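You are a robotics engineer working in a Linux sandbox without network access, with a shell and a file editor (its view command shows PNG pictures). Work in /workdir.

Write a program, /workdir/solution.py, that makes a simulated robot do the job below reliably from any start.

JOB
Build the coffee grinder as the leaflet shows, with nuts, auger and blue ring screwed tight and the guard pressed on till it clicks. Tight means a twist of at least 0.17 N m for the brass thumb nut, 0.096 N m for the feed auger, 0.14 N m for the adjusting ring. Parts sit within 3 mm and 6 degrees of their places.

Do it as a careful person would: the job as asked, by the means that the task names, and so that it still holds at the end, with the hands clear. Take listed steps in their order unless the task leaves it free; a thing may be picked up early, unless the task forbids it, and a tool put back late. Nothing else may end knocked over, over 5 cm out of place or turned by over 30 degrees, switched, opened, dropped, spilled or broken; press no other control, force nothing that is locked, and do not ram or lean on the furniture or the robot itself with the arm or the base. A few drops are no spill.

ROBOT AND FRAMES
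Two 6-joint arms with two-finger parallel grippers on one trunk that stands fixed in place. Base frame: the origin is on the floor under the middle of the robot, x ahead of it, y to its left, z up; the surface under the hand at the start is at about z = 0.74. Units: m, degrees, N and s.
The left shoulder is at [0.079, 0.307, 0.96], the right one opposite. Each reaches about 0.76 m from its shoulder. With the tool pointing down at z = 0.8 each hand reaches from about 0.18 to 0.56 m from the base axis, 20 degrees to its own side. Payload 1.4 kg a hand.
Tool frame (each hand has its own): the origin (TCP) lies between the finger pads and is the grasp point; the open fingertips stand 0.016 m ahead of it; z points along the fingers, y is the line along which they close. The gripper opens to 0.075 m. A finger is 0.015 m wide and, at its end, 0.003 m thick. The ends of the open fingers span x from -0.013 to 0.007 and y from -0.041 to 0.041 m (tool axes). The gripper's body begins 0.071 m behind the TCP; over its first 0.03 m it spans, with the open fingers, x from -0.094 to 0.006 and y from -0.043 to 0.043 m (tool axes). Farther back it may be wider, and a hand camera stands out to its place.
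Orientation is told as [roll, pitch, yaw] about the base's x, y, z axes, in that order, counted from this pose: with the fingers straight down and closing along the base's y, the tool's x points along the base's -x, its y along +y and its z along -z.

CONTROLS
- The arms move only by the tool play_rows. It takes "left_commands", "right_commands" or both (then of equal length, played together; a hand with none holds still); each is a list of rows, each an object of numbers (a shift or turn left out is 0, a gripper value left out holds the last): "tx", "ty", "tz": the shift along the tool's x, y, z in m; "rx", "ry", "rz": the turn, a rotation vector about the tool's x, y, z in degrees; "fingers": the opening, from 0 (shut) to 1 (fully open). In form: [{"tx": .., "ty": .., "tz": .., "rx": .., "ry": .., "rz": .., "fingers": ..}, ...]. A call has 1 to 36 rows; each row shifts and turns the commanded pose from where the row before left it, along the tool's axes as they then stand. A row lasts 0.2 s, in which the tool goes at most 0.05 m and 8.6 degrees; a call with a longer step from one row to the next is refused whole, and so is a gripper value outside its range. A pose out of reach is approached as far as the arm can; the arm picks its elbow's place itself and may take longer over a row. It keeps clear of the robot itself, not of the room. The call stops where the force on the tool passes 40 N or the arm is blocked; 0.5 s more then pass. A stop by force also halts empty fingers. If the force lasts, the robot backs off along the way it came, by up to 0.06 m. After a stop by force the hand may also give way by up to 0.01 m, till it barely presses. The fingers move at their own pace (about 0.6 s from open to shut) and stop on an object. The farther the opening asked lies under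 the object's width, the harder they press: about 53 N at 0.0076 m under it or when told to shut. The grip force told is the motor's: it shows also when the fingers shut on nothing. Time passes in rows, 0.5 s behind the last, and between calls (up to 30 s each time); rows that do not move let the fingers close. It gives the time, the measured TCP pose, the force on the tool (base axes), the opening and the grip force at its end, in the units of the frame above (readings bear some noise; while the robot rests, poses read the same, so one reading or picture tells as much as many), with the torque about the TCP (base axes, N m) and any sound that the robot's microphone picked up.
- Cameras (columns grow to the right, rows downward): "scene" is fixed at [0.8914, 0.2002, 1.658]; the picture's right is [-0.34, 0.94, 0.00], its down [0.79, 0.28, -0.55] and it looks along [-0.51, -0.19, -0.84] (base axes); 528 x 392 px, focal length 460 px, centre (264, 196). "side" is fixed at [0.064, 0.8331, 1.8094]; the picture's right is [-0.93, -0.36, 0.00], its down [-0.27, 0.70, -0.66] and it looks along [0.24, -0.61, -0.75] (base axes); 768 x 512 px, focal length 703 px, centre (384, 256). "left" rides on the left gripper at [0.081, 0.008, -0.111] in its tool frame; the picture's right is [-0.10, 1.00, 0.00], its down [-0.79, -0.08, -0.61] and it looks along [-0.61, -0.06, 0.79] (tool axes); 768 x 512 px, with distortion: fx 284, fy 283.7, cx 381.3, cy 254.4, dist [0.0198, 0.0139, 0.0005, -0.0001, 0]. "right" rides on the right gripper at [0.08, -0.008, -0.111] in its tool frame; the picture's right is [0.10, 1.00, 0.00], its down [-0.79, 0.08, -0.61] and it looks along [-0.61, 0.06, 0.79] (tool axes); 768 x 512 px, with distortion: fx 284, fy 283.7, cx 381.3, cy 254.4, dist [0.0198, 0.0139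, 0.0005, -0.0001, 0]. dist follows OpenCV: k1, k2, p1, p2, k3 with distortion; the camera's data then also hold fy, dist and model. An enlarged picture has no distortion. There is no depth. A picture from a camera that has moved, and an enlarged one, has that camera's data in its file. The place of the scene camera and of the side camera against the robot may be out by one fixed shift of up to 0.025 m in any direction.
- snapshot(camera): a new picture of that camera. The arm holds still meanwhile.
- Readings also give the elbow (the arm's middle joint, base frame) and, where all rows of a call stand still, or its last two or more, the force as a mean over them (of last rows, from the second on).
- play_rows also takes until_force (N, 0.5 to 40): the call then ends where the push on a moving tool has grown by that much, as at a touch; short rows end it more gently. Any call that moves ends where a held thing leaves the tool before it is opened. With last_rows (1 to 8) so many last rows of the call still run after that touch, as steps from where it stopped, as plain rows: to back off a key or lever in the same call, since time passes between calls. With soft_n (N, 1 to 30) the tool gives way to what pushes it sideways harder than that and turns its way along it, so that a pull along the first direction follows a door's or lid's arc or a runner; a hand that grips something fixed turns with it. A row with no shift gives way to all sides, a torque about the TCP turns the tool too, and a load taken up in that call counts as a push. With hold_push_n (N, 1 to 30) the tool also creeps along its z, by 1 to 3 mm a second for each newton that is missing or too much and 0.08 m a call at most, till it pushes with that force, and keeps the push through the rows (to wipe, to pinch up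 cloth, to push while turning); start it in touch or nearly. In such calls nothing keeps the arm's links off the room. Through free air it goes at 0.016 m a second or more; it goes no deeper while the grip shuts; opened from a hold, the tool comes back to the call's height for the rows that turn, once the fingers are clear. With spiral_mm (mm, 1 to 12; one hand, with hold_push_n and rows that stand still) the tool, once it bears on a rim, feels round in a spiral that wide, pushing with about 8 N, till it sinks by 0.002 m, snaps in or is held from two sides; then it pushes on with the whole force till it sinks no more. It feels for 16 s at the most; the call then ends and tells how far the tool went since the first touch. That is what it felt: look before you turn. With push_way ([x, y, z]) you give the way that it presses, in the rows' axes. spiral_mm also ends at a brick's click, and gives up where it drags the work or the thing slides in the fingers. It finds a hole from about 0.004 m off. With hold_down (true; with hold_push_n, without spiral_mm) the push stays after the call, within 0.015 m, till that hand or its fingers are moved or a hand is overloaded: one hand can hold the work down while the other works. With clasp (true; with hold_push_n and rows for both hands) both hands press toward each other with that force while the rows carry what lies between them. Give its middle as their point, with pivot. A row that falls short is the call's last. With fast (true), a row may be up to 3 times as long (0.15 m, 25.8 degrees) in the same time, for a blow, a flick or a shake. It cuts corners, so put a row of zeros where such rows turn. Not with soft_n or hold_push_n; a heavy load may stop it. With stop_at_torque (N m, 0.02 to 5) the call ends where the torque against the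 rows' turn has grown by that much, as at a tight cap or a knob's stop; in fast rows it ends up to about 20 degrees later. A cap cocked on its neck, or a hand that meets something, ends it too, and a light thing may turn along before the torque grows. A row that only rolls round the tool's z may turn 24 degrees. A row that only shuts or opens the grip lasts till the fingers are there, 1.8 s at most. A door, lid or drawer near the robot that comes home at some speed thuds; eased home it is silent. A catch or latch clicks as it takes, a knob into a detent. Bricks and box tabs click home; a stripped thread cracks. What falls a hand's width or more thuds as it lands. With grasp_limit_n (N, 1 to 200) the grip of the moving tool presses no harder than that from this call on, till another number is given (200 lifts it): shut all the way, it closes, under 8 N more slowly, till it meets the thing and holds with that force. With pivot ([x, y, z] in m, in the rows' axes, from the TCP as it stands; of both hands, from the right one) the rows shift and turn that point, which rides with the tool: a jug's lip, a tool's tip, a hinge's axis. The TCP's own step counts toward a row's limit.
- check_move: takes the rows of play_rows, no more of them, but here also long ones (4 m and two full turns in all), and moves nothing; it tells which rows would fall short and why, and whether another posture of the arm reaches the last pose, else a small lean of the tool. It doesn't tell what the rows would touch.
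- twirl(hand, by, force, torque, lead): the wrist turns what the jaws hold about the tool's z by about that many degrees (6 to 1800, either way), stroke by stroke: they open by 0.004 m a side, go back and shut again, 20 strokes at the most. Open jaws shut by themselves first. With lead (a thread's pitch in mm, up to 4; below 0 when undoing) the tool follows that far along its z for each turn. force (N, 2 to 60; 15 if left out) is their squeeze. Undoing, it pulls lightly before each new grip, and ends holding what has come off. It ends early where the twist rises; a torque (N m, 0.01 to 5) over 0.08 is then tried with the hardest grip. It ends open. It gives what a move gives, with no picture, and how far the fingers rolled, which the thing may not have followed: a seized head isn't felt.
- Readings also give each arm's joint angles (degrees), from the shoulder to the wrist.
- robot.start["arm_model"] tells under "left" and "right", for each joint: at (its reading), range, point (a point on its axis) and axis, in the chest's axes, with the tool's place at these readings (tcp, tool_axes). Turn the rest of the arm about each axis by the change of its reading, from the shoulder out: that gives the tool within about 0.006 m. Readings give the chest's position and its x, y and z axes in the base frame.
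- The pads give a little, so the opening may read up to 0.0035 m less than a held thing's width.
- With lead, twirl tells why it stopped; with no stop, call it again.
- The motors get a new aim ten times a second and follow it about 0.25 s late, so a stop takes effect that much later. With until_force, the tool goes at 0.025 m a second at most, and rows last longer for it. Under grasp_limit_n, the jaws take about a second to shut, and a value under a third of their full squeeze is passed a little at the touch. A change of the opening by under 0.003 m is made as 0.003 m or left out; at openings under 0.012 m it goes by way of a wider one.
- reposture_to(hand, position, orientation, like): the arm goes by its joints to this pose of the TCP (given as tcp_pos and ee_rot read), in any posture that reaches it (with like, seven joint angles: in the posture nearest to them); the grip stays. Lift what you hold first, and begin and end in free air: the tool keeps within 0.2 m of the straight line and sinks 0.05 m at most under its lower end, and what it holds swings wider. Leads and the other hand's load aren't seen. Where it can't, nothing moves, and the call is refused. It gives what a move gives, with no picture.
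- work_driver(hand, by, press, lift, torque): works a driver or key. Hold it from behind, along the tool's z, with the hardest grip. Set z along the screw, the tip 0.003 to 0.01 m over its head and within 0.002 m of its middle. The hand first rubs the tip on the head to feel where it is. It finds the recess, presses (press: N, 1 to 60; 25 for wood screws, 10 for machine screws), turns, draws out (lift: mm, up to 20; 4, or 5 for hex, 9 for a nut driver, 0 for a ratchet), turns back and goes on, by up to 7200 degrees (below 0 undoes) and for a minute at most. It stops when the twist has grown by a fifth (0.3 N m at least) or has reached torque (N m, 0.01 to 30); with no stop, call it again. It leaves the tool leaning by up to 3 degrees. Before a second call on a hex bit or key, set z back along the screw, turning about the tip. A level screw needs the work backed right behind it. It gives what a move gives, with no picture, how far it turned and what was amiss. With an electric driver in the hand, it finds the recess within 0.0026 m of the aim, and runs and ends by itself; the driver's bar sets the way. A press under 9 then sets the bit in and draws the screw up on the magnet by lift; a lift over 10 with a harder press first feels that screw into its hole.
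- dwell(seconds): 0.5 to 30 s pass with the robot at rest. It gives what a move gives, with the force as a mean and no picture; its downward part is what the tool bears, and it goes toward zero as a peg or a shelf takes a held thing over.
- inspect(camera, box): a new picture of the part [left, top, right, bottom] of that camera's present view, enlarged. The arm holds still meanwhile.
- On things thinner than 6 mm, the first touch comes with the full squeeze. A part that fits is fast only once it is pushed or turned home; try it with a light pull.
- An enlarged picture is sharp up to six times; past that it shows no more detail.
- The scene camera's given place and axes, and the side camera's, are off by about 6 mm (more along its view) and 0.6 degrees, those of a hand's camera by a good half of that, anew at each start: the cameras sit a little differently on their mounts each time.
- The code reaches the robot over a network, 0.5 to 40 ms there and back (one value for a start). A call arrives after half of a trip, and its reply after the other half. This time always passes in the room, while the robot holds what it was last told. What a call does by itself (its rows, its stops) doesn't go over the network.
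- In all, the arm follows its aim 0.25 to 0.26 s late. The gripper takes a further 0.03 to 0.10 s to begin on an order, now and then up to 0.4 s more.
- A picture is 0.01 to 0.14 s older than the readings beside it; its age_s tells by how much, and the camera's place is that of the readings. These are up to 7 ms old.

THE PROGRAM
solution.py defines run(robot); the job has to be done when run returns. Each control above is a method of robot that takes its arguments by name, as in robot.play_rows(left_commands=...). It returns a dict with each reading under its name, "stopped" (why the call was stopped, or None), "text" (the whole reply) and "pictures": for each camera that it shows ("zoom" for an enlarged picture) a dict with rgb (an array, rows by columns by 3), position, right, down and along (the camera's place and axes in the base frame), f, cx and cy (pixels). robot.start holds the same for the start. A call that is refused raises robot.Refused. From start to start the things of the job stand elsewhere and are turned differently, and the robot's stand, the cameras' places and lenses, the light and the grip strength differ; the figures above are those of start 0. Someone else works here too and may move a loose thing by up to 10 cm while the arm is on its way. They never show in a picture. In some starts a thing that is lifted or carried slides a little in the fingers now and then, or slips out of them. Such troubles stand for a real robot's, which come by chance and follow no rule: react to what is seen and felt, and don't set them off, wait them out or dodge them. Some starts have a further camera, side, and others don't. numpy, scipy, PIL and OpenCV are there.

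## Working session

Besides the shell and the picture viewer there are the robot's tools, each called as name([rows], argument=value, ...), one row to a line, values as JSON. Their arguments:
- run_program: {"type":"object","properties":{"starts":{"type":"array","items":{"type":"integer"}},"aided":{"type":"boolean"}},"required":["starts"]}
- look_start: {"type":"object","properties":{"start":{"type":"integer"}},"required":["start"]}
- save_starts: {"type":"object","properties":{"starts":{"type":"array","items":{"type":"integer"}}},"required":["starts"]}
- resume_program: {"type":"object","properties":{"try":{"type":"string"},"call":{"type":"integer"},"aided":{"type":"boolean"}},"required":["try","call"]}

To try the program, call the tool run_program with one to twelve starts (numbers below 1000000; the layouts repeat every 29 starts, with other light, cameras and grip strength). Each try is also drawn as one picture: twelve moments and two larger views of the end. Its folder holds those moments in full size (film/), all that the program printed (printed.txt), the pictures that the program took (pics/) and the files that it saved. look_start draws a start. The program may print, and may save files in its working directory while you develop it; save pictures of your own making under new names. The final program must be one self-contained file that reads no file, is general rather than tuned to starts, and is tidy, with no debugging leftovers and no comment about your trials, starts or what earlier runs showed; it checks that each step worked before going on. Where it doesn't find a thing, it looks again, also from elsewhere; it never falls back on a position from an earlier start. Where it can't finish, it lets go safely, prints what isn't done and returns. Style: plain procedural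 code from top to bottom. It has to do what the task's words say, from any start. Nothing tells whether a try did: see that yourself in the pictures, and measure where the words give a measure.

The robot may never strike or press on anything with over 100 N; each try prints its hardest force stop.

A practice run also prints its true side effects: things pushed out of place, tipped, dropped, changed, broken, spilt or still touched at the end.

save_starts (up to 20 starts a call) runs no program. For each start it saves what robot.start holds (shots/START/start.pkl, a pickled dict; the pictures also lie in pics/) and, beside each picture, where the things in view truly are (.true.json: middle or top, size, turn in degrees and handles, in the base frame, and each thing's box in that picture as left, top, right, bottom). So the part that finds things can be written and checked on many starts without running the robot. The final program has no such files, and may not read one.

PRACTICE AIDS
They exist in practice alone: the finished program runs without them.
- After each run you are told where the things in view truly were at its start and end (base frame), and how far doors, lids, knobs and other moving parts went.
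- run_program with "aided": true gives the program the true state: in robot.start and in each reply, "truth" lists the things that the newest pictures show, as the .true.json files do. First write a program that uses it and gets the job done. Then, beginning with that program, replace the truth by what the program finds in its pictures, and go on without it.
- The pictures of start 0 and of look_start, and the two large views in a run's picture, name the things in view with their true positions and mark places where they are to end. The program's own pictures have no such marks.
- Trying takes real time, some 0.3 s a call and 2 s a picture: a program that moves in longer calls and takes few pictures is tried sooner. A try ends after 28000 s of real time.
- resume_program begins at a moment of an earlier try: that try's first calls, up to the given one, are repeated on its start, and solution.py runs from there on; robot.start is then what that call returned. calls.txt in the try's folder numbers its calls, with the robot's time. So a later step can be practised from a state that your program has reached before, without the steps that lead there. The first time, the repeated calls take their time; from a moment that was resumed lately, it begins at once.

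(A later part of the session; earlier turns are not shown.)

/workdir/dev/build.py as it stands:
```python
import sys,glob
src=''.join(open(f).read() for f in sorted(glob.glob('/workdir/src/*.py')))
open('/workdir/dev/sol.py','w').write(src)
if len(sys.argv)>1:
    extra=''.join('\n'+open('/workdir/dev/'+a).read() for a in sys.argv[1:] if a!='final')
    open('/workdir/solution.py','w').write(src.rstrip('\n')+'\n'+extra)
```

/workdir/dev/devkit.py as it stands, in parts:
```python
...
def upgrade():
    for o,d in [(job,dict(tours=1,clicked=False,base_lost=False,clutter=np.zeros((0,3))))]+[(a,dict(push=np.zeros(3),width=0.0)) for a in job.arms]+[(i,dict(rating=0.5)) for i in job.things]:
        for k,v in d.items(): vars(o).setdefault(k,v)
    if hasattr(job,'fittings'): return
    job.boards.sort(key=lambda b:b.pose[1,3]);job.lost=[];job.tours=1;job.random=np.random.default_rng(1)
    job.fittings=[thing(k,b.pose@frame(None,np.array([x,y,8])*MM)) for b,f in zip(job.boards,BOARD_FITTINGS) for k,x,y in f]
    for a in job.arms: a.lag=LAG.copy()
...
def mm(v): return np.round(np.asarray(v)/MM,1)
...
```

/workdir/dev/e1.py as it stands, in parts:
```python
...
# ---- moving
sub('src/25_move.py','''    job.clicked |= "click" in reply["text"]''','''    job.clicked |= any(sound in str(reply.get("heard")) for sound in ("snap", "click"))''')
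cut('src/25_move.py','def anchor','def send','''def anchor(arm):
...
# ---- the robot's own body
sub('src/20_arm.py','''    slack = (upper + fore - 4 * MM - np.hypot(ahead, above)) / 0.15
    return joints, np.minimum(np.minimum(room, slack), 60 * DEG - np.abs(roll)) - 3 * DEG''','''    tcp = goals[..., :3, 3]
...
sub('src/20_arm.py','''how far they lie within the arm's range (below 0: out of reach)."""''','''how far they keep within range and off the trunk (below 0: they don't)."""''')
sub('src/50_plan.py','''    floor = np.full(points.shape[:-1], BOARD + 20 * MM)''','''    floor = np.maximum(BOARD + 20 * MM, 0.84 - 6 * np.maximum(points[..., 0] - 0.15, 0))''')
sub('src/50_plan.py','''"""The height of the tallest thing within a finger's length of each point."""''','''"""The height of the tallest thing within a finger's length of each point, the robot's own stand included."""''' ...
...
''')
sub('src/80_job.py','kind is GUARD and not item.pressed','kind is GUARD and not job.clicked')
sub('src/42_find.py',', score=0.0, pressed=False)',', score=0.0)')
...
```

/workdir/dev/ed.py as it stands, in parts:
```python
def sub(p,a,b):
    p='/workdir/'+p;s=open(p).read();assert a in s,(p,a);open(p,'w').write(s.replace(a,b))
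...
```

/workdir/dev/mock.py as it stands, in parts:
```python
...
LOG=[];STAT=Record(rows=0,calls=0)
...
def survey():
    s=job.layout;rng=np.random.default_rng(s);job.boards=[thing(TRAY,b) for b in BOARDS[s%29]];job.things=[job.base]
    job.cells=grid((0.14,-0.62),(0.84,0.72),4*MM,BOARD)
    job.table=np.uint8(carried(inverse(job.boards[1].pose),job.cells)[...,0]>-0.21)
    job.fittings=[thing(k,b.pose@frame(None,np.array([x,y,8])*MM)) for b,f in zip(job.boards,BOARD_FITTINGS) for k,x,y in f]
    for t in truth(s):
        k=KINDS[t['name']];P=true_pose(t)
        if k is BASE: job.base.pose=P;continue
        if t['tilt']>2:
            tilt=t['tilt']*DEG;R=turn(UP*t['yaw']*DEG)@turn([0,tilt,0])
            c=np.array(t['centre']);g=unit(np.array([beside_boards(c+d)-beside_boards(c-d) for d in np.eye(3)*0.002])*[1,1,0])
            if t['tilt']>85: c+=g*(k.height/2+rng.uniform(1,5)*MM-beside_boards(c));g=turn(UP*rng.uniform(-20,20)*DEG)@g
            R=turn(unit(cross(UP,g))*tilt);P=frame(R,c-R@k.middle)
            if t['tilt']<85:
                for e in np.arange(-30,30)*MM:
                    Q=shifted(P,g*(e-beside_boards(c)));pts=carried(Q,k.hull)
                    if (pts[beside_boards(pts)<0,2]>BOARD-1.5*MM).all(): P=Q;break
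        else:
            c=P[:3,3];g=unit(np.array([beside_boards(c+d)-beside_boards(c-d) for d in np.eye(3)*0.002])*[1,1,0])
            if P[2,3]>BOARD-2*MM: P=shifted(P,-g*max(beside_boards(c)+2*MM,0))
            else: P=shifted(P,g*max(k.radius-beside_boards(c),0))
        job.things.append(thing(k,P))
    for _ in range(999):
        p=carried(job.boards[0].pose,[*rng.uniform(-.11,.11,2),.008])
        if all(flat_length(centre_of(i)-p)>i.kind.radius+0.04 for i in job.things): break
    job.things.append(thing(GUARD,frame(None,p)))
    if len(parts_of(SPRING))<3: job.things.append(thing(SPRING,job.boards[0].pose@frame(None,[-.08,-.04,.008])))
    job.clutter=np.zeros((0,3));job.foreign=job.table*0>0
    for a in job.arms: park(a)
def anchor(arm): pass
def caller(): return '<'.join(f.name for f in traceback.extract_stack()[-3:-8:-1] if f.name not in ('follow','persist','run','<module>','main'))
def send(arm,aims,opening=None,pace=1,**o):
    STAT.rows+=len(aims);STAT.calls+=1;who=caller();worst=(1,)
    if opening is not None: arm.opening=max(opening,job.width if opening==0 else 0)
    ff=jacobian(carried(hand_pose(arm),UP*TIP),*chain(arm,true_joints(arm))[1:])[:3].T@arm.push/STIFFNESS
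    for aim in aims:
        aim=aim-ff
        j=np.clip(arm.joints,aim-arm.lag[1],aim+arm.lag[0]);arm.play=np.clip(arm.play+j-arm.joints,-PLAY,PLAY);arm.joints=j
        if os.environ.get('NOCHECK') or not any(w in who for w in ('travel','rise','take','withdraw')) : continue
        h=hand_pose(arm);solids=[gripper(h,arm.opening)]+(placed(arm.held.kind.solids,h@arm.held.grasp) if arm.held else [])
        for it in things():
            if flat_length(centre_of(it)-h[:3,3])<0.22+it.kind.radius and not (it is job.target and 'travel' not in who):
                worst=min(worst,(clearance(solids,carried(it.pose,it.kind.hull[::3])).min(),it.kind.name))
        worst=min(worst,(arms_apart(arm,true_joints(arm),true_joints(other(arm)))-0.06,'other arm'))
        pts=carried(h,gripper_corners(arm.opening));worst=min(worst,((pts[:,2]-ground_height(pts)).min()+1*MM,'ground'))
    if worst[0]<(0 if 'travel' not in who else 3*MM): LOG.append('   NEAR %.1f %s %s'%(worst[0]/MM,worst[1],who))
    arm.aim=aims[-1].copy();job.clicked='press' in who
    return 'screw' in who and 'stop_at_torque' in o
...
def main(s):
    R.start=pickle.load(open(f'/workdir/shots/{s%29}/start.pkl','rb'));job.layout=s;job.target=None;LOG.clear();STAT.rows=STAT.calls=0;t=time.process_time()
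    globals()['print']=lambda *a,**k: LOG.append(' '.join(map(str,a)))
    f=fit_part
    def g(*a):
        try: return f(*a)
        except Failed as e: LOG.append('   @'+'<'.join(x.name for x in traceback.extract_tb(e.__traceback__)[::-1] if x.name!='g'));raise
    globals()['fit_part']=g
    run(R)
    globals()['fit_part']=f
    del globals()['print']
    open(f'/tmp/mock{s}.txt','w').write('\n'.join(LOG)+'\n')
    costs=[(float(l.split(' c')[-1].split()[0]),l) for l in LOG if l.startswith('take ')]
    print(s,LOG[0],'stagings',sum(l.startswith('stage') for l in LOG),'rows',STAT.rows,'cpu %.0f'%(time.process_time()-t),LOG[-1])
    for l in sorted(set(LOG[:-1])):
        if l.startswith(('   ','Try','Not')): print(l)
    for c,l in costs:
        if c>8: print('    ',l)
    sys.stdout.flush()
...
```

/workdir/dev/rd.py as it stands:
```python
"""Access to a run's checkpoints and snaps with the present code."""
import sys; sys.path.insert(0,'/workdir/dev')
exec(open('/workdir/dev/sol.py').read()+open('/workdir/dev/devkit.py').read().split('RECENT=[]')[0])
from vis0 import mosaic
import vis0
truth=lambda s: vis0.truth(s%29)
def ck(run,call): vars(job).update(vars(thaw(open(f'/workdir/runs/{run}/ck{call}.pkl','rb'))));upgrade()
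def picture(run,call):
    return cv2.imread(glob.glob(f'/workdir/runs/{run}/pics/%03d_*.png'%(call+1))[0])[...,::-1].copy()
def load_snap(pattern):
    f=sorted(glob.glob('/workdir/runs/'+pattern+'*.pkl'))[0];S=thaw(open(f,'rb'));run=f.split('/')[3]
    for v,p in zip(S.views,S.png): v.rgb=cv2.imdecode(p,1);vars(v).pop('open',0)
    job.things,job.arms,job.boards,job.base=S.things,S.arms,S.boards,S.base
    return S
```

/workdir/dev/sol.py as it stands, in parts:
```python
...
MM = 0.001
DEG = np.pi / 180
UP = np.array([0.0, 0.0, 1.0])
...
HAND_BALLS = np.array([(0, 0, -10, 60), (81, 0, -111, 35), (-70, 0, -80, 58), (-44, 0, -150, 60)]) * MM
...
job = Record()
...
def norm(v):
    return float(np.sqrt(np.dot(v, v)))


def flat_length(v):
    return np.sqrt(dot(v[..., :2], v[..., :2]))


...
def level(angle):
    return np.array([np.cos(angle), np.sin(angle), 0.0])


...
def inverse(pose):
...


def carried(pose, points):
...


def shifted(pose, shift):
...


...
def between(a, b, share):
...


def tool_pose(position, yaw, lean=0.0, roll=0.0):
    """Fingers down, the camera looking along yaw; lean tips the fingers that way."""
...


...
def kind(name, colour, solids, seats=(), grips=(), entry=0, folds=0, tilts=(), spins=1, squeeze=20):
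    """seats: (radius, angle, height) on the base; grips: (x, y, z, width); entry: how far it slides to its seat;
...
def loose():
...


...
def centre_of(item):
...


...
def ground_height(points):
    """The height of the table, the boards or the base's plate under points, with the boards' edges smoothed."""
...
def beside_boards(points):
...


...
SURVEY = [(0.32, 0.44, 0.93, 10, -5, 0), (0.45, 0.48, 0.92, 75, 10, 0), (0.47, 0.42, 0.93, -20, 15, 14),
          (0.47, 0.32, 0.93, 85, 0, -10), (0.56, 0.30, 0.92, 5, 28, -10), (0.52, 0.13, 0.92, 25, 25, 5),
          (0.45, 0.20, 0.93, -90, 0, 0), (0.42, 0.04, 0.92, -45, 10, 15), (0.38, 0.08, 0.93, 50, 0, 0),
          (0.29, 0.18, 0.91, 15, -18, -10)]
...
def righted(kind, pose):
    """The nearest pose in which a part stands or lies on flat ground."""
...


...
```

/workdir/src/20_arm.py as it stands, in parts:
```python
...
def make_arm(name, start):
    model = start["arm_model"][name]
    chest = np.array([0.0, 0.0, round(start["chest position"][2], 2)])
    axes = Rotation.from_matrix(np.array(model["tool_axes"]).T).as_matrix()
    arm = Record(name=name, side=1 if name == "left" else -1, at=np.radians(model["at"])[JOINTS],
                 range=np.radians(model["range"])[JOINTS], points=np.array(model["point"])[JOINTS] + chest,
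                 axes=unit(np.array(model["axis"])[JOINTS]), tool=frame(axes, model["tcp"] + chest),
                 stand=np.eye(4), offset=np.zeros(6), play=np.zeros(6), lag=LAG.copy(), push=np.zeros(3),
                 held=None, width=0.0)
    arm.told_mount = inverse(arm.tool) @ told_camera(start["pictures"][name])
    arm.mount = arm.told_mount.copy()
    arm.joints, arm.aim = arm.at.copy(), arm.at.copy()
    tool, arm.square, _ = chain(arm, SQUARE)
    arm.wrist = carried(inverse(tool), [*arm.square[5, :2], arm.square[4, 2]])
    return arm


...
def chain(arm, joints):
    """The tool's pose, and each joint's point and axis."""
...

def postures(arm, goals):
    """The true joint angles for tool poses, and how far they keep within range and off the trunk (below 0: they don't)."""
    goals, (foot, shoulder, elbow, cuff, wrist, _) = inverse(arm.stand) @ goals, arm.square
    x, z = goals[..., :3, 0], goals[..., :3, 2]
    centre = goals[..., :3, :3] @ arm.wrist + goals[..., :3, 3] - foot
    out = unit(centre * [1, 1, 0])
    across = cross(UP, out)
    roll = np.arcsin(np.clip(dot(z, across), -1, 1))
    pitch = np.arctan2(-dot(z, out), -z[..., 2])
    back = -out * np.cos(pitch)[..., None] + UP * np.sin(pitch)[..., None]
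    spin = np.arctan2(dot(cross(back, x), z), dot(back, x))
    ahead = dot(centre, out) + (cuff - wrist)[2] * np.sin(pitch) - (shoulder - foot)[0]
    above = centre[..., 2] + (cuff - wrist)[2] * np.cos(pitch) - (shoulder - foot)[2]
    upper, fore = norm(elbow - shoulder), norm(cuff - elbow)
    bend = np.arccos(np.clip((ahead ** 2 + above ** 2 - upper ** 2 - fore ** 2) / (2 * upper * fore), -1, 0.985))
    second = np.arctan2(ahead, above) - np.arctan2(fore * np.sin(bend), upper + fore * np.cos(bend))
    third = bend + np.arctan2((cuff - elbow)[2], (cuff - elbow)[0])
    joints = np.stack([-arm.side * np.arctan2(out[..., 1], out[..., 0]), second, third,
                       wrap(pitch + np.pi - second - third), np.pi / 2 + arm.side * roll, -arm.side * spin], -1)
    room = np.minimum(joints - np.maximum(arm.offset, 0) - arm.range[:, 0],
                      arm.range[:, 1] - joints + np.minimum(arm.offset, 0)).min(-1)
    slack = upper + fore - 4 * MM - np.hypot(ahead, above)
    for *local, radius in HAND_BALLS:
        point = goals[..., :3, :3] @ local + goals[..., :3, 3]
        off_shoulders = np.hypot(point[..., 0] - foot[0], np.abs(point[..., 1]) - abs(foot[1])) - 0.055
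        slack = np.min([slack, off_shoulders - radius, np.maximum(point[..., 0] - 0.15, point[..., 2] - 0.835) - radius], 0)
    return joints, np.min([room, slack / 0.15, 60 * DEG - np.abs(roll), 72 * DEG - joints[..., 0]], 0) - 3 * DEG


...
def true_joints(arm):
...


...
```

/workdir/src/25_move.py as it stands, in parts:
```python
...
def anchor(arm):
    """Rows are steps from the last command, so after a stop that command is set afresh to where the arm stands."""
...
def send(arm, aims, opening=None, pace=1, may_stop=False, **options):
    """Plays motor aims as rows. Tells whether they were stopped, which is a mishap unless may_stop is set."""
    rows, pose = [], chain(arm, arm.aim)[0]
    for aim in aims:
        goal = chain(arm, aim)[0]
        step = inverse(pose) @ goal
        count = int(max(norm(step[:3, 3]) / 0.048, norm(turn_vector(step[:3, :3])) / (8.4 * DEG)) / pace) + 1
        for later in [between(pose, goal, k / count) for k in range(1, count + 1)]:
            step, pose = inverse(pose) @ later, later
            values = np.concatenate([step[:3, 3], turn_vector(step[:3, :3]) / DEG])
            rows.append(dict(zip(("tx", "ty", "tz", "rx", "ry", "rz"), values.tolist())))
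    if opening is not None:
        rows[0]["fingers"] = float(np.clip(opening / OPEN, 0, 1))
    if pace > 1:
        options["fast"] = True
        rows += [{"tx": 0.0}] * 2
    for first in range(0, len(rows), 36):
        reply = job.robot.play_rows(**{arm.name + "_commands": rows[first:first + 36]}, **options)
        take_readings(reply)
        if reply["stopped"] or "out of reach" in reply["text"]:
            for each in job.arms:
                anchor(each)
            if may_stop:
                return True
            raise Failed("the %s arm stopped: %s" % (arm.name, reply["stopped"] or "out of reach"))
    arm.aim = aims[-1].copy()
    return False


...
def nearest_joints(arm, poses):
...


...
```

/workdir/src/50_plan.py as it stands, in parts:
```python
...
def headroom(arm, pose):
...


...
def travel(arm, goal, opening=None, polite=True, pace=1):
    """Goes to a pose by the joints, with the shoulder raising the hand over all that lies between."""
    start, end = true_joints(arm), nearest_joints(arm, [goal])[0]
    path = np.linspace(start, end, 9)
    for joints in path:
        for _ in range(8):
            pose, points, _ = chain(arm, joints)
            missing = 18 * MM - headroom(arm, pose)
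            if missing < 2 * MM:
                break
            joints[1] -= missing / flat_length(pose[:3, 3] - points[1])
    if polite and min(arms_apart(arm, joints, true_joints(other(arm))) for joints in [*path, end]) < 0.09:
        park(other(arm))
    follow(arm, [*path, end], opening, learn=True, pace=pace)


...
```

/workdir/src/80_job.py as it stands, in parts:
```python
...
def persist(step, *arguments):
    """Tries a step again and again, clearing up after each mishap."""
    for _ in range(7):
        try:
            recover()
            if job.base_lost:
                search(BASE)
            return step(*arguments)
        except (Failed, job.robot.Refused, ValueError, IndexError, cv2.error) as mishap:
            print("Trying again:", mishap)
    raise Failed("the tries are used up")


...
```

```bash
cd /workdir/dev; cat ed.py; python3 - <<'E'
from ed import *
sub('src/20_arm.py','''def postures(arm, goals):
    """The true joint angles for tool poses, and how far they keep within range and off the trunk (below 0: they don't)."""
    goals, (foot, shoulder, elbow, cuff, wrist, _) = inverse(arm.stand) @ goals, arm.square
''','''def off_trunk(arm, poses):
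    """How far the hand keeps off the robot's stand, both where it is and where the robot believes it to be."""
    poses, foot, gaps = inverse(arm.stand) @ poses, arm.square[0], []
    for *local, radius in HAND_BALLS:
        x, y, z = np.moveaxis(poses[..., :3, :3] @ local + poses[..., :3, 3], -1, 0)
        gaps += [np.hypot(x - foot[0], np.abs(y) - abs(foot[1])) - 0.055 - radius, np.maximum(x - 0.15, z - 0.835) - radius]
    return np.min(gaps, 0) - 0.14 * norm(arm.offset[3:]) - arm.wariness


def postures(arm, goals):
    """The true joint angles for tool poses, and how far they keep within range and off the trunk (below 0: they don't)."""
    gap = off_trunk(arm, goals)
    goals, (foot, shoulder, elbow, cuff, wrist, _) = inverse(arm.stand) @ goals, arm.square
''')
sub('src/20_arm.py','''    slack = upper + fore - 4 * MM - np.hypot(ahead, above)
    for *local, radius in HAND_BALLS:
        point = goals[..., :3, :3] @ local + goals[..., :3, 3]
        off_shoulders = np.hypot(point[..., 0] - foot[0], np.abs(point[..., 1]) - abs(foot[1])) - 0.055
        slack = np.min([slack, off_shoulders - radius, np.maximum(point[..., 0] - 0.15, point[..., 2] - 0.835) - radius], 0)
''','''    slack = np.minimum(upper + fore - 4 * MM - np.hypot(ahead, above), gap)
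''')
sub('src/20_arm.py','held=None, width=0.0)','held=None, width=0.0, wariness=0.0)')
sub('src/25_move.py','''            for each in job.arms:
                anchor(each)
''','''            arm.wariness += 8 * MM * ("robot's body" in reply["text"])
            for each in job.arms:
                anchor(each)
''')
sub('src/50_plan.py','''    """Goes to a pose by the joints, with the shoulder raising the hand over all that lies between."""
    start, end = true_joints(arm), nearest_joints(arm, [goal])[0]
    path = np.linspace(start, end, 9)
    for joints in path:
        for _ in range(8):
            pose, points, _ = chain(arm, joints)
            missing = 18 * MM - headroom(arm, pose)
            if missing < 2 * MM:
                break
            joints[1] -= missing / flat_length(pose[:3, 3] - points[1])
''','''    """Goes to a pose by the joints. The shoulder raises the hand over all that lies between, the elbow keeps it off the trunk."""
    start, end = true_joints(arm), nearest_joints(arm, [goal])[0]
    path = np.linspace(start, end, 9)
    for joints in path:
        for _ in range(20):
            pose, points, _ = chain(arm, joints)
            missing = 18 * MM - headroom(arm, pose)
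            if missing > 2 * MM:
                joints[1] -= missing / flat_length(pose[:3, 3] - points[1])
            elif off_trunk(arm, pose) < 5 * MM:
                joints[2:4] += [-2 * DEG, 2 * DEG * (joints[3] < 75 * DEG)]
            else:
                break
''')
sub('dev/devkit.py','dict(push=np.zeros(3),width=0.0)','dict(push=np.zeros(3),width=0.0,wariness=0.0)')
E
python3 build.py; cat > t_body2.py <<'E'
from rd import *
ck('030_start148',761)
for arm in job.arms:
    for off in (0,7):
        arm.offset=np.array([0,0,0,-off,0,0])*DEG
        print(arm.name,off,'park %.0f'%(off_trunk(arm,tool_pose([0.25, arm.side * 0.42, 0.95], 0))/MM),[ '%.0f'%(postures(arm,tool_pose([x, arm.side * y, z], arm.side * yaw * DEG, lean * DEG, arm.side * roll * DEG))[1]/DEG) for x, y, z, yaw, lean, roll in SURVEY])
E
python3 t_body2.py
```

```text
def sub(p,a,b):
    p='/workdir/'+p;s=open(p).read();assert a in s,(p,a);open(p,'w').write(s.replace(a,b))
def cut(p,a,b,new):
    p='/workdir/'+p;s=open(p).read();i=s.index(a);j=s.index(b,i) if b else len(s);open(p,'w').write(s[:i]+new+s[j:])
def add(p,t): open('/workdir/'+p,'a').write(t)
right 0 park 54 ['15', '18', '35', '28', '23', '8', '13', '16', '16', '19']
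right 7 park 37 ['8', '11', '31', '21', '23', '8', '6', '15', '9', '12']
left 0 park 60 ['14', '17', '34', '26', '21', '7', '12', '15', '14', '18']
left 7 park 43 ['7', '10', '30', '19', '21', '7', '5', '14', '7', '11']
```

```bash
cd /workdir/dev; python3 - <<'E'
from ed import *
sub('src/80_job.py','''    """Tries a step again and again, clearing up after each mishap."""
    for _ in range(7):
''','''    """Tries a step again and again, clearing up after each mishap."""
    for arm in job.arms:
        arm.wariness = 0.0
    for _ in range(7):
''')
sub('dev/mock.py','''    job.clutter=np.zeros((0,3));job.foreign=job.table*0>0
''','''    job.clutter=np.zeros((0,3));job.foreign=job.table*0>0
    if os.environ.get('BODY'):
        for a in job.arms: a.offset=rng.uniform(-1,1,6)*[3.4,.7,.2,7,2,3.4]*DEG
        for it in sorted(loose(),key=lambda i:centre_of(i)[0]+rng.uniform(0,.1))[:5]:
            for _ in range(200):
                d=level(rng.uniform(2,4.3))*rng.uniform(.03,.1);c=centre_of(it)+d
                if c[0]>float(os.environ['BODY']) and abs(beside_boards(c))>it.kind.radius+12*MM and all(flat_length(centre_of(o)-c)>o.kind.radius+it.kind.radius+15*MM for o in job.things+job.fittings if o is not it):
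                    it.pose=righted(it.kind,shifted(it.pose,d));it.pose=shifted(it.pose,UP*(ground_height(c)-carried(it.pose,it.kind.hull)[:,2].min()));LOG.append('moved %s %s'%(it.kind.name,mm(centre_of(it))));break
''')
sub('dev/mock.py','''        aim=aim-ff
''','''        gap=off_trunk(arm,chain(arm,aim)[0])+0.14*norm(arm.offset[3:])
        if gap<0 and not any('BODY' in l for l in LOG[-1:]): LOG.append('   BODY %.0f %s'%(gap/MM,who))
        aim=aim-ff
''')
sub('dev/mock.py',"print(s,LOG[0],","print(s,[l[6:] for l in LOG if l.startswith('moved')] or LOG[0],")
E
python3 build.py; (BODY=0.22 NOCHECK=1 timeout 560 python3 mock.py 0 3 8 13 20 23 24 25 > /tmp/m1.txt 2>&1 &  BODY=0.22 NOCHECK=1 timeout 560 python3 mock.py 26 28 9 1 2 4 5 6 > /tmp/m2.txt 2>&1; wait); cat /tmp/m1.txt /tmp/m2.txt | cut -c1-330
```

```text
0 ['brass thumb nut [ 233.3 -429.   747.5]', 'brass thumb nut [ 246.3 -123.   747.5]', 'short spring [ 247.  -324.3  747. ]', 'cone burr [256.5 323.7 748.6]', 'drive gear [243.7 145.4 749.3]'] stagings 2 rows 2066 cpu 18 The grinder is built.
   BODY -0 travel<descend_to<take<g
   BODY -1 travel<views_round<study<locate
3 ['short spring [ 289.3 -194.4  744.6]', 'drive gear [316.3 143.2 749.3]', 'short spring [ 255.7 -439.1  744.6]', 'cone burr [306.9 330.9 748.6]', 'adjusting ring [ 442.3 -223.6  755.5]'] stagings 6 rows 2324 cpu 68 The grinder is built.
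8 ['short spring [ 257.3 -190.7  747. ]', 'feed auger [271.  214.7 749.3]', 'short spring [ 303.5 -342.   747. ]', 'brass thumb nut [224.3 -78.  747.5]', 'cone burr [298.2 490.  748.6]'] stagings 4 rows 2102 cpu 42 The grinder is built.
   BODY -1 travel<descend_to<take<g
13 ['brass thumb nut [ 250.3 -120.   752.2]', 'brass thumb nut [261.5   0.7 747.5]', 'cone burr [244.2 551.2 748.6]', 'finger guard [298.3  66.6 751.8]', 'short spring [ 267.4 -253.3  747. ]'] stagings 8 rows 2540 cpu 65 The grinder is built.
20 ['feed auger [251.1 433.8 751. ]', 'brass thumb nut [ 249.4 -337.   747.5]', 'cone burr [254.5 366.7 748.6]', 'drive gear [247.  254.7 749.3]', 'short spring [247.8 -71.9 747. ]'] stagings 1 rows 1956 cpu 17 The grinder is built.
   BODY -1 travel<views_round<study<locate
23 ['short spring [ 238.7 -308.1  747. ]', 'feed auger [239.6 285.3 751. ]', 'brass thumb nut [ 322.9 -122.   747.5]', 'brass thumb nut [ 283.2 -249.5  747.5]', 'drive gear [252.5 141.4 749.3]'] stagings 1 rows 1843 cpu 38 The grinder is built.
24 ['brass thumb nut [ 271.9 -293.7  747.5]', 'cone burr [220.5 330.9 748.6]', 'short spring [ 249.4 -114.8  747. ]', 'paddle wheel [356.  192.1 751.6]'] stagings 0 rows 1435 cpu 25 Not done: paddle wheel, cone burr, feed auger, short spring, short spring, short spring, burr carrier, ring burr, adjusting ring, hopper gasket, fin
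   @fetch<fit_part
   SEARCH
Trying again: no hand can bring the paddle wheel to its place
25 ['feed auger [224.9 511.3 751. ]', 'drive gear [245.2 306.7 749.3]', 'brass thumb nut [241.2  36.2 747.5]', 'cone burr [256.7 463.8 748.6]', 'brass thumb nut [ 257.4 -101.2  747.5]'] stagings 5 rows 2297 cpu 21 The grinder is built.
26 ['short spring [ 272.6 -238.7  747. ]', 'drive gear [267.5 116.  749.3]', 'brass thumb nut [ 263.5 -128.8  747.5]', 'cone burr [236.1 384.2 748.6]', 'short spring [ 278.1 -401.8  747. ]'] stagings 0 rows 1927 cpu 16 The grinder is built.
28 ['brass thumb nut [257.4  10.6 752.2]', 'cone burr [241.6 381.9 748.6]', 'drive gear [303.  192.2 749.3]', 'short spring [ 315.5 -116.5  755. ]', 'feed auger [223.5 491.8 749.3]'] stagings 3 rows 1605 cpu 261 Not done: feed auger, short spring, short spring, short spring, burr carrier, ring burr, adjusting ring, hopper gasket
   @fetch<fit_part
   SEARCH
Trying again: no hand can bring the feed auger to its place
9 ['brass thumb nut [ 261.6 -102.4  752.2]', 'feed auger [284.4 291.7 751. ]', 'brass thumb nut [ 370.1 -390.9  747.5]', 'drive gear [324.2 165.8 749.3]', 'cone burr [445.2 254.  756.6]'] stagings 5 rows 2201 cpu 40 The grinder is built.
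1 ['brass thumb nut [ 378.2 -247.8  747.5]', 'feed auger [347.5 138.  749.3]', 'drive gear [349.3 461.5 749.3]', 'finger guard [ 464.5 -401.6  751.8]', 'adjusting ring [ 465.3 -128.1  755.5]'] stagings 4 rows 2187 cpu 37 The grinder is built.
2 ['feed auger [302.4 280.4 751. ]', 'short spring [ 337.9 -201.5  747. ]', 'short spring [ 352.5 -404.3  747. ]', 'adjusting ring [ 462.6 -240.2  755.5]', 'brass thumb nut [ 468.8 -460.9  747.5]'] stagings 4 rows 2275 cpu 35 The grinder is built.
4 ['short spring [ 292.3 -373.2  744.6]', 'short spring [ 305.7 -224.3  747. ]', 'brass thumb nut [ 311.7 -138.2  747.5]', 'short spring [ 290.9 -101.9  747. ]', 'brass thumb nut [ 312.5 -307.8  747.5]'] stagings 2 rows 2126 cpu 19 The grinder is built.
5 ['short spring [ 261.6 -158.6  747. ]', 'short spring [ 315.4 -430.4  747. ]', 'brass thumb nut [ 278.6 -221.9  747.5]', 'feed auger [299.8 433.1 751. ]', 'cone burr [304.6 208.6 748.6]'] stagings 0 rows 1860 cpu 16 The grinder is built.
6 ['brass thumb nut [ 296.4 -222.5  747.5]', 'short spring [ 321.6 -329.4  747. ]', 'drive gear [314.4 301.7 749.3]', 'short spring [ 335.3 -293.2  747. ]', 'short spring [ 364. -295.  747.]'] stagings 3 rows 2044 cpu 31 The grinder is built.
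     take  der base t0 l c8.8 [l39 r0 y-2]->[l39 r0 y8] stop 0 w8 g[35.  0. 51.]
```

```bash
cd /workdir/dev; cat /tmp/mock24.txt | head -30; cat /tmp/mock28.txt | tail -32 | cut -c1-150; cat ../src/36_parts.py
```

```text
moved brass thumb nut [ 271.9 -293.7  747.5]
moved cone burr [220.5 330.9 748.6]
moved short spring [ 249.4 -114.8  747. ]
moved paddle wheel [356.  192.1 751.6]
base [519.   5.] goal (array([388.,   4.]), np.float64(135.6))
take  der base t0 l c2.2 [l24 r0 y-2]->[l24 r0 y7] stop 0 w8 g[23. -0. 58.]
take  ive gear t0 l c2.7 [l9 r0 y14]->[l10 r0 y0] stop 0 w20 g[ 3. -0. 26.]
take   chamber t0 l c1.3 [l10 r0 y7]->[l10 r0 y0] stop 0 w60 g[ 4. -0. 30.]
take  humb nut t0 r c2.6 [l0 r0 y69]->[l0 r0 y-9] stop 7 w24 g[ 0.  0. 18.]
screw humb nut l run 190 lean 0
take  humb nut t0 r c2.0 [l19 r0 y1]->[l19 r0 y0] stop 0 w24 g[ 3. -0. 20.]
screw humb nut r run 210 lean 10
take  t washer t0 l c2.3 [l10 r0 y-2]->[l10 r0 y0] stop 7 w30 g[ 1. -0. 13.]
   SEARCH
   SEARCH
   SEARCH
   SEARCH
   SEARCH
   @fetch<fit_part
Trying again: no hand can bring the paddle wheel to its place
   SEARCH
   SEARCH
   SEARCH
   SEARCH
   SEARCH
   @fetch<fit_part
Trying again: no hand can bring the paddle wheel to its place
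   SEARCH
   SEARCH
   SEARCH
   SEARCH
   @fetch<fit_part
Trying again: no hand can bring the feed auger to its place
   SEARCH
   SEARCH
   SEARCH
   SEARCH
   SEARCH
   @fetch<fit_part
Trying again: no hand can bring the feed auger to its place
   SEARCH
   SEARCH
   SEARCH
   SEARCH
   SEARCH
   @fetch<fit_part
Trying again: no hand can bring the feed auger to its place
   SEARCH
   SEARCH
   SEARCH
   SEARCH
   SEARCH
   @fetch<fit_part
Trying again: no hand can bring the feed auger to its place
   SEARCH
   SEARCH
   SEARCH
   SEARCH
   SEARCH
   @fetch<fit_part
Trying again: no hand can bring the feed auger to its place
Not done: feed auger, short spring, short spring, short spring, burr carrier, ring burr, adjusting ring, hopper gasket, finger guard

# ---------------------------------------------------------------- the grinder (sizes in mm, z up from each part's foot)

POSTS = (90, 210, 330)
STUDS = (0, 180)


def kind(name, colour, solids, seats=(), grips=(), entry=0, folds=0, tilts=(), spins=1, squeeze=20):
    """seats: (radius, angle, height) on the base; grips: (x, y, z, width); entry: how far it slides to its seat;
    folds: in how many turns it fits, 0 for any; tilts: how it may lie; spins: in how many turns a fit is begun;
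    squeeze: the grip (N); colour: see colour_of."""
    hull = np.concatenate([carried(solid.pose, skin(solid)) for solid in solids])
    height = hull[:, 2].max()
    return Record(name=name, solids=solids, hull=hull, height=height, radius=np.hypot(*hull[:, :2].T).max(),
                  middle=UP * height / 2, entry=entry * MM, folds=folds, grips=np.array(grips) * MM, tilts=tilts,
                  colour=np.array(colour), outlines={}, tight=0, push=0, release=-1 * MM,
                  spins=np.arange(spins) * 2 * np.pi / spins, squeeze=squeeze,
                  seats=[frame(None, (level(angle * DEG) * radius + UP * z) * MM) for radius, angle, z in seats])


TRAY = kind("board", (0, 0.35, -0.45), [block((-145, 145), (-135, 135), (0, 8), edges="t")], folds=2)

PEG = kind("peg", (0, 0.35, -0.45), [tube(2.5, 0, 0, 6)])
REST = kind("rest", (0, 0.35, -0.45), [block((-4, 4), (-12, 12), (0, 7)), tube(3.5, 0, 7, 11)])
BOARD_FITTINGS = ([(PEG, -110, y) for y in (-105, -60, -15)], [(REST, -100, 15), (REST, -10, -95), (REST, -20, -15)])

BASE = kind("grinder base", (0, 0, 0), [
    block((-95, 95), (-70, 70), (0, 12)), tube(36, 33, 12, 28, edges="tis"), tube(33, 0, 12, 16, edges=""),
    tube(9, 0, 16, 17, edges="t"), tube(4, 0, 17, 76.8, edges="s"), tube(4, 0, 76.8, 78, top=2.9, edges="t"),
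    tube(15, 0, 13.5, 72, at=(0, 52, 27), lying=True, edges="bs"),
    tube(11, 0, -28.5, 13.5, at=(0, 52, 27), lying=True, edges="bs"),
    *[solid for spin in STUDS for solid in (
        tube(8, 0, 12, 28, at=(68, 0, 0), spin=spin, edges="tbs"), block((35, 61), (-2, 2), (12, 26), spin, "t"),
        tube(3, 0, 28, 42.3, at=(68, 0, 0), spin=spin, edges="s"),
        tube(3, 0, 42.3, 43.3, top=2, at=(68, 0, 0), spin=spin, edges="t"))]], grips=[(0, 0, 55, 8)], folds=1, squeeze=60)

GEAR = kind("drive gear", (0.2, 0.06, 0.06), [tube(30.1, 0, 0.2, 8.7), *bevelled(10, 4.4, 8.7, 19, 1.3, "ts")],
            [(0, 0, 17)], [(0, 0, 16, 20)], 61, tilts=[13])

CHAMBER = kind("grinding chamber", (-1.47, 0.14, 0.03), [
    tube(36, 10, 0, 3.8), tube(29.8, 27.3, 3.8, 25.5, edges="tis"), tube(27.3, 16.5, 3.8, 10.5, edges="i"),
    block((-11, 11), (-54, -28), (9, 21)),
    *[solid for spin in STUDS for solid in (
        block((35, 59), (-8, 8), (0, 3.8), spin, "tb"), tube(11, 3.75, 0, 3.8, at=(68, 0, 0), spin=spin))],
    *[solid for spin in POSTS for solid in (
        block((28, 45), (-7, 7), (21, 25.4), spin), tube(2.5, 0, 25.4, 47.6, at=(38, 0, 0), spin=spin, edges="s"),
        tube(2.5, 0, 47.6, 48.7, top=1.5, at=(38, 0, 0), spin=spin, edges="t"))]],
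    [(0, 0, 28)], [(0, 0, 22, 59.6), (0, -44, 17, 22), *[(*level(spin * DEG)[:2] * 38, 37, 5) for spin in POSTS]], 15.3, 1, squeeze=35)

NUT = kind("brass thumb nut", (-0.55, 0.34, -0.7), [*bevelled(12.25, 3.3, 4.7, 15, 0.8), tube(6.9, 3.3, 0, 4.7, edges="bsu")],
           [(68, spin, 31.8) for spin in STUDS], [(0, 0, 10, 24.4)], 11.5, tilts=[20, 48, 90, 180])

WASHER = kind("felt washer", (0.02, 0.15, -0.15), [tube(14.9, 4.5, 0.3, 4.7)], [(0, 0, 36)], [(0, 0, 3, 30)], 42)

PADDLE = kind("paddle wheel", (-0.32, -0.53, -0.39), [tube(24.8, 0, 0.3, 2.2), tube(9, 4.4, 2.2, 7.8, edges="i")],
              [(0, 0, 41)], [(0, 0, 2, 50)], 37)

CONE = kind("cone burr", (-0.4, 0.1, -0.03), [tube(16.5, 0, 0.3, 7, edges="bs"), tube(16.7, 4.4, 7, 17.7, top=10.1, edges="tbis")],
            [(0, 0, 49)], [(0, 0, 5, 34)], 29, tilts=[20])

AUGER = kind("feed auger", (0.05, 0.08, 0.01), [
    tube(7.7, 4.2, 0, 10, edges="bsu"), tube(7.7, 0, 10, 19.8, edges="s"), tube(7.7, 0, 19.8, 22.1, top=5.6, edges="tbs"),
    coil(7.9, 2.9, 2, 18.5, 5)], [(0, 0, 67.3)], [(0, 0, 13, 18.5)], 10.7, tilts=[90], spins=5)

SPRING = kind("short spring", (-0.37, 0.16, -0.05), [tube(4.85, 3.2, 0.6, 13.4), tube(4.1, 3.9, 0, 14, edges="")],
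              [(38, spin, 53.6) for spin in POSTS], [(0, 0, 12, 10)], 24, tilts=[90])
SPRING_CLOSE_UP = altered(SPRING, solids=[hoop(4, 2, z) for z in (1, 4, 7, 10, 13)], outlines={})

CARRIER = kind("burr carrier", (-0.9, 0.15, 0.01), [
    tube(26, 22, 0, 18), tube(25, 22, 18, 22.4, edges="ti"), tube(22, 18.7, 0, 3, edges="iu"),
    *[solid for spin in POSTS for solid in (
        block((25, 33), (-5, 5), (13.5, 18), spin, "tb"),
        tube(7.5, 3.05, 13.5, 18, at=(38, 0, 0), spin=spin, edges="tbisu"))]],
    [(0, 0, 54.3)], [(0, 0, 17, 52)], 8.9, 3)

BURR = kind("ring burr", (-0.47, 0.24, -0.14), [tube(20.5, 17.3, 0, 0.9, edges=""), *bevelled(21.4, 17.3, 0.9, 24, 1)],
            [(0, 0, 57.5)], [(0, 0, 18, 42.8)], 19.3)

RING = kind("adjusting ring", (-0.94, -0.31, 0.62), [tube(29.4, 24.9, 0.3, 15.6), tube(24.9, 18, 9, 10.7, edges="i")],
            [(0, 0, 73.3)], [(0, 0, 12.5, 58.8)], 8.6)

GASKET = kind("hopper gasket", (-0.97, 1.0, -0.25), [tube(24.55, 17.85, 1, 9), tube(23.4, 19, 0, 10, edges="")],
              [(0, 0, 83.8)], [(0, 0, 8.5, 49)], 5.5, squeeze=6)

GUARD = kind("finger guard", (-1.45, 0.18, 0), [tube(29.3, 19.1, 0, 7.8), *bevelled(7.8, 0, 4, 23.7, 3, "ts")],
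             [(0, 0, 90.3)], [(0, 0, 16, 16)], 6)

# Threads: the twist that counts as tight (N m), the pitch, and the grip (N) while running down.
for part, tight, pitch, stroke_grip in ((NUT, 0.17, 1, 8), (AUGER, 0.096, 1.25, 10), (RING, 0.14, 2, 6)):
    part.tight, part.pitch, part.stroke_grip, part.release = tight, pitch * MM, stroke_grip, part.entry - 7 * MM

# Where the fingertips press a part home: the radius and the height on it, and the most force (N).
for part, radius, height, force in ((GEAR, 8, 19, 8), (CHAMBER, 28.5, 25.5, 10), (WASHER, 8, 5, 6), (PADDLE, 8, 8, 6),
                                    (CONE, 8, 17.6, 8), (CARRIER, 23.5, 22.4, 8), (BURR, 20, 24, 8), (GASKET, 21, 10, 16),
                                    (GUARD, 24, 7.5, 31)):
    part.crown, part.crown_height, part.push = radius * MM, height * MM, force

LARGE = [CHAMBER, GUARD, CARRIER, RING, GASKET, PADDLE, GEAR, BURR]
SMALL = [NUT, CONE, WASHER, AUGER, SPRING]
LEAFLET = [GEAR, CHAMBER, NUT, WASHER, PADDLE, CONE, AUGER, SPRING, CARRIER, BURR, RING, GASKET, GUARD]
```

```bash
cd /workdir; for d in runs/02[5-9]_* runs/030_*; do [ -f $d/log.txt ] && grep -B2 "SEARCH" $d/log.txt | grep -E "study|FAILED" | cut -c1-120 | sed "s|^|${d#runs/} |"; done | grep -v "base" | awk '{$3="";$4="";print}' | head -70; echo; grep -h -B6 "left the tool.*@" runs/02[5-9]_*/log.txt runs/030_*/log.txt | grep " take " | cut -c1-100
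```

```text
025_start60 92   study brass thumb nut 0.18 moved [ 3.8 -6.2 4.7] at [ 503.9 -134.9 760.2] tilt 90
025_start64 50   study cone burr 0.17 moved [0. 3.5 2.6] at [428.1 151. 756. ] tilt 0
025_start64 852   study short spring 0.06 moved [ 0.5 -1. -1.1] at [459. 327.4 752.3] tilt 90
025_start65 763   study short spring 0.05 moved [-2.6 2.5 1.7] at [556.7 462.1 745.3] tilt 90
025_start67 524   FAILED the right arm stopped: stopped in row 3 (right hand): the arm was blocked (hand on something outsi
025_start67 531   study brass thumb nut -0.03 moved [ 4. 5.6 -2.6] at [ 316.2 -125. 748.6] tilt 46
025_start67 1299   study short spring 0.11 moved [ 1.7 4.5 -3.3] at [ 631. -312.3 742.2] tilt 97
025_start67 1346   study short spring 0.15 moved [ 0.9 -0. -0.4] at [496.6 212.5 751.4] tilt 90
025_start67 1392   study short spring -0.00 moved [ 1.9 -0.2 1. ] at [399.6 313.5 752.4] tilt 90
025_start67 1438   study short spring 0.01 moved [ 1.2 -0.3 -0.1] at [479.4 306.6 752. ] tilt 90
025_start67 1484   FAILED no hand can bring the short spring to its place @ fetch<fit_part
025_start67 1488   study short spring 0.04 moved [-0.1 -0.3 0.8] at [481.3 285.7 752.5] tilt 90
025_start67 1534   study short spring 0.23 moved [ 5. -9.3 1.6] at [ 532.3 -170.1 752.5] tilt 90
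025_start67 1580   study short spring 0.14 moved [-0. 2.9 2.1] at [555.7 490.5 748.4] tilt 93
025_start67 1626   study short spring 0.15 moved [ 3. 4.3 -0.5] at [ 529.4 -182. 754.6] tilt 0
025_start67 1672   FAILED no hand can bring the short spring to its place @ fetch<fit_part
025_start67 1676   study short spring 0.25 moved [0.4 0.6 1.2] at [ 537.7 -115.6 757.3] tilt 24
025_start67 1722   study short spring 0.08 moved [2.2 1.7 1.4] at [399.3 327. 753. ] tilt 90
028_start100 50   study drive gear 0.02 moved [0.5 0.6 1.5] at [346.4 290.5 759.3] tilt 23
028_start100 221   study brass thumb nut 0.22 moved [ -2.3 -10.5 4.8] at [413.7 215.5 752.3] tilt 90
028_start108 1002   study burr carrier 0.22 moved [-0.8 1.4 -0.9] at [ 622.9 -147.1 758.8] tilt 0
028_start108 1331   FAILED the hopper gasket isn't on its place @ confirm<put_on<fit_part
028_start108 1336   study hopper gasket 0.12 moved [-10. 1.2 -83.8] at [431.8 52.7 745.4] tilt 0
028_start88 577   study brass thumb nut -0.05 moved [ 1. -7.6 -3.8] at [ 639.9 -131. 755.1] tilt 0
028_start88 665   study brass thumb nut 0.17 moved [ 2. -0.8 0.1] at [512.1 412.4 754.6] tilt 0
028_start88 711   study brass thumb nut -0.06 moved [ 9. 11.2 -1. ] at [662.5 527.5 747.5] tilt 180
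028_start88 757   FAILED no hand can bring the brass thumb nut to its place @ fetch<fit_part
028_start88 764   study brass thumb nut 0.22 moved [-4. -3.6 -0.4] at [607.5 607.4 747.8] tilt 0
028_start88 810   study brass thumb nut 0.24 moved [-2.1 0.1 -2.8] at [623.7 616.1 747.9] tilt 180
028_start88 856   study brass thumb nut 0.17 moved [ 1.6 1.9 -3.2] at [596.7 515.7 747.4] tilt 48
028_start88 902   study brass thumb nut 0.00 moved [-3.6 0.7 -6. ] at [750.4 550.2 742.6] tilt 160
028_start90 569   study feed auger 0.21 moved [ 1.6 1.4 -0.5] at [609.4 411.8 757.9] tilt 0
028_start91 773   study short spring -0.07 moved [ 0.2 3. -0.8] at [550. 515.7 744.7] tilt 90
028_start91 1124   study finger guard -0.20 moved [ 0.2 -9.9 -0. ] at [ 523.3 -108.8 759.8] tilt 7
028_start97 827   study short spring 0.04 moved [10.7 -8.1 1.9] at [ 414.4 -323. 747.3] tilt 0
028_start99 1212   FAILED the finger guard isn't on its place @ confirm<press<fit_part
028_start99 1216   study finger guard 0.24 moved [ 3. 5.8 -89.9] at [501.4 -46. 752.1] tilt 0
028_start99 1262   study finger guard -0.02 moved [-4.2 6.9 -2. ] at [ 651.2 -133.4 751. ] tilt 0
028_start99 1308   study finger guard 0.15 moved [5.7 0.9 5.6] at [ 641.6 -149.2 758.4] tilt 0
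028_start99 1354   study finger guard 0.03 moved [ 2.5 -3.6 2.8] at [790.3 160.8 752.9] tilt 0
028_start99 1400   study finger guard 0.05 moved [-5.4 -2.4 0.8] at [ 648.8 -141.9 754.1] tilt 0
028_start99 1446   FAILED no hand can bring the finger guard to its place @ fetch<fit_part
028_start99 1450   study finger guard 0.26 moved [ 3.2 -5.5 -0.7] at [772.1 455.5 751.5] tilt 0
029_start100 401   study brass thumb nut -0.06 moved [ 3.2 -7.7 0.6] at [482.1 176. 760.1] tilt 55
029_start100 506   FAILED the brass thumb nut isn't on its place @ confirm<put_on<fit_part
029_start100 510   study brass thumb nut 0.18 moved [ 2.9 8.6 -13.3] at [528.9 116.1 764.9] tilt 90
029_start100 557   study brass thumb nut 0.10 moved [ 4.1 -5. -2.1] at [518.4 -61. 756.6] tilt 49
029_start100 645   study brass thumb nut 0.16 moved [-3.2 -2.1 -0.1] at [ 403.7 -143.4 759.5] tilt 37
029_start121 1052   study hopper gasket -0.13 moved [-1.9 0.5 1.7] at [414.4 -72.3 756.3] tilt 0
029_start121 1098   study hopper gasket -0.10 moved [ 9. -0.6 1.2] at [ 467.6 -347.2 753.4] tilt 0
029_start121 1144   study hopper gasket -0.07 moved [-4.1 2.4 0.6] at [ 454.7 -316.4 754.1] tilt 0
029_start121 1190   study hopper gasket -0.01 moved [ 6.2 1.1 -0.6] at [729.6 28.3 745.5] tilt 0
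029_start121 1236   study hopper gasket -0.01 moved [-1. -6.6 -0.1] at [793.3 83.1 745.8] tilt 0
029_start121 1278   FAILED the hopper gasket isn't found @ locate<fetch<fit_part
029_start121 1282   study hopper gasket -0.01 moved [-0.3 -6.1 1. ] at [746.3 94. 745.1] tilt 0
029_start121 1328   study hopper gasket -0.06 moved [-0.8 0.8 0.8] at [ 471.3 -320.1 754. ] tilt 0
029_start121 1374   study hopper gasket -0.06 moved [-8.7 1.7 0.3] at [752.2 51.2 745.7] tilt 0
029_start121 1420   study hopper gasket -0.01 moved [-4.5 -1.7 -0.2] at [732.4 82.7 745. ] tilt 0
029_start121 1466   study hopper gasket -0.07 moved [-2.5 -0.1 -1. ] at [ 461.6 -318.7 752.5] tilt 0
029_start121 1512   study hopper gasket -0.12 moved [-10. -6.9 1.5] at [773.1 87.4 745.2] tilt 0
029_start134 789   FAILED the short spring isn't under the hand @ take<fetch<fit_part
029_start134 796   study short spring -0.12 moved [ 5.4 -7.7 2.6] at [ 401.5 -315.9 751.4] tilt 90
029_start136 986   study hopper gasket -0.20 moved [ 6.1 -0.4 -0.1] at [ 412.9 -247.9 752.9] tilt 0
029_start139 765   FAILED the short spring isn't on its place @ confirm<put_on<fit_part
029_start139 769   study short spring -0.02 moved [ 2.9 7.6 -43. ] at [392. -3.8 759.4] tilt 13
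029_start139 983   FAILED the fingers missed the short spring @ take<stage<fetch<fit_part
029_start139 990   study short spring 0.24 moved [-7.7 1.1 -0.9] at [374.2 -52.1 756. ] tilt 90
029_start139 1036   study short spring 0.05 moved [ 7.9 -3.9 0.3] at [ 485. -244.2 755.1] tilt 0
029_start142 529   study cone burr 0.18 moved [11.6 13.4 10.4] at [311.2 -62.4 758.9] tilt 25
029_start144 606   study feed auger 0.19 moved [-1.2 -8.2 2.5] at [333.5 144. 762.7] tilt 180

70 t122 r438 take brass thumb nut r c5.2 [l-17 r-10 y59]->[l29 r0 y1] stop 0 w24 g[ 5.  0. 19.] to [
1139 t1660 r3571 take finger guard r c2.6 [l25 r0 y1]->[l24 r0 y0] stop 0 w16 g[ 7. -0. 23.] to [404
185 t281 r503 take brass thumb nut r c5.8 [l26 r6 y-12]->[l-20 r0 y-74] stop 0 w24 g[-4.  0. 22.] to
1084 t1497 r3055 take ring burr l c3.1 [l25 r0 y-1]->[l25 r0 y0] stop 11 w43 g[ 8. -0. 25.] to [438 
179 t274 r499 take brass thumb nut l c3.5 [l24 r0 y1]->[l25 r0 y2] stop 0 w24 g[ 4.  0. 20.] to [561
76 t126 r272 take drive gear l c2.9 [l9 r0 y-1]->[l9 r0 y-1] stop 0 w20 g[ 3.  0. 26.] to [417  19 7
1101 t1602 r3595 take finger guard r c1.8 [l19 r0 y-1]->[l20 r0 y-1] stop 0 w16 g[ 5. -0. 24.] to [4
377 t640 r1348 take brass thumb nut l c1.8 [l19 r0 y-2]->[l20 r0 y0] stop 0 w24 g[ 3. -0. 20.] to [5
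189 t321 r648 take brass thumb nut r c2.8 [l24 r0 y1]->[l25 r0 y0] stop 0 w24 g[ 4.  0. 20.] to [459
312 t540 r1109 take brass thumb nut l c2.7 [l9 r0 y0]->[l10 r0 y-1] stop 0 w24 g[ 2. -0. 20.] to [42
881 t1368 r2448 take ring burr l c2.5 [l20 r0 y-2]->[l20 r0 y0] stop 11 w43 g[ 6. -0. 25.] to [436 -
759 t1192 r2271 take short spring r c2.6 [l5 r0 y0]->[l5 r0 y0] stop 0 w10 g[ 1.  0. 24.] to [387 -7
111 t179 r349 take grinding chamber l c2.7 [l14 r0 y6]->[l14 r0 y46] stop 0 w60 g[ 6.  0. 30.] to [4
688 t1111 r2039 take short spring r c2.2 [l19 r0 y0]->[l20 r0 y1] stop 0 w10 g[ 4. -0. 20.] to [442 
1252 t1946 r3807 take hopper gasket r c3.9 [l25 r0 y1]->[l25 r0 y-1] stop 0 w49 g[ 4.  0. 20.] to [4
```

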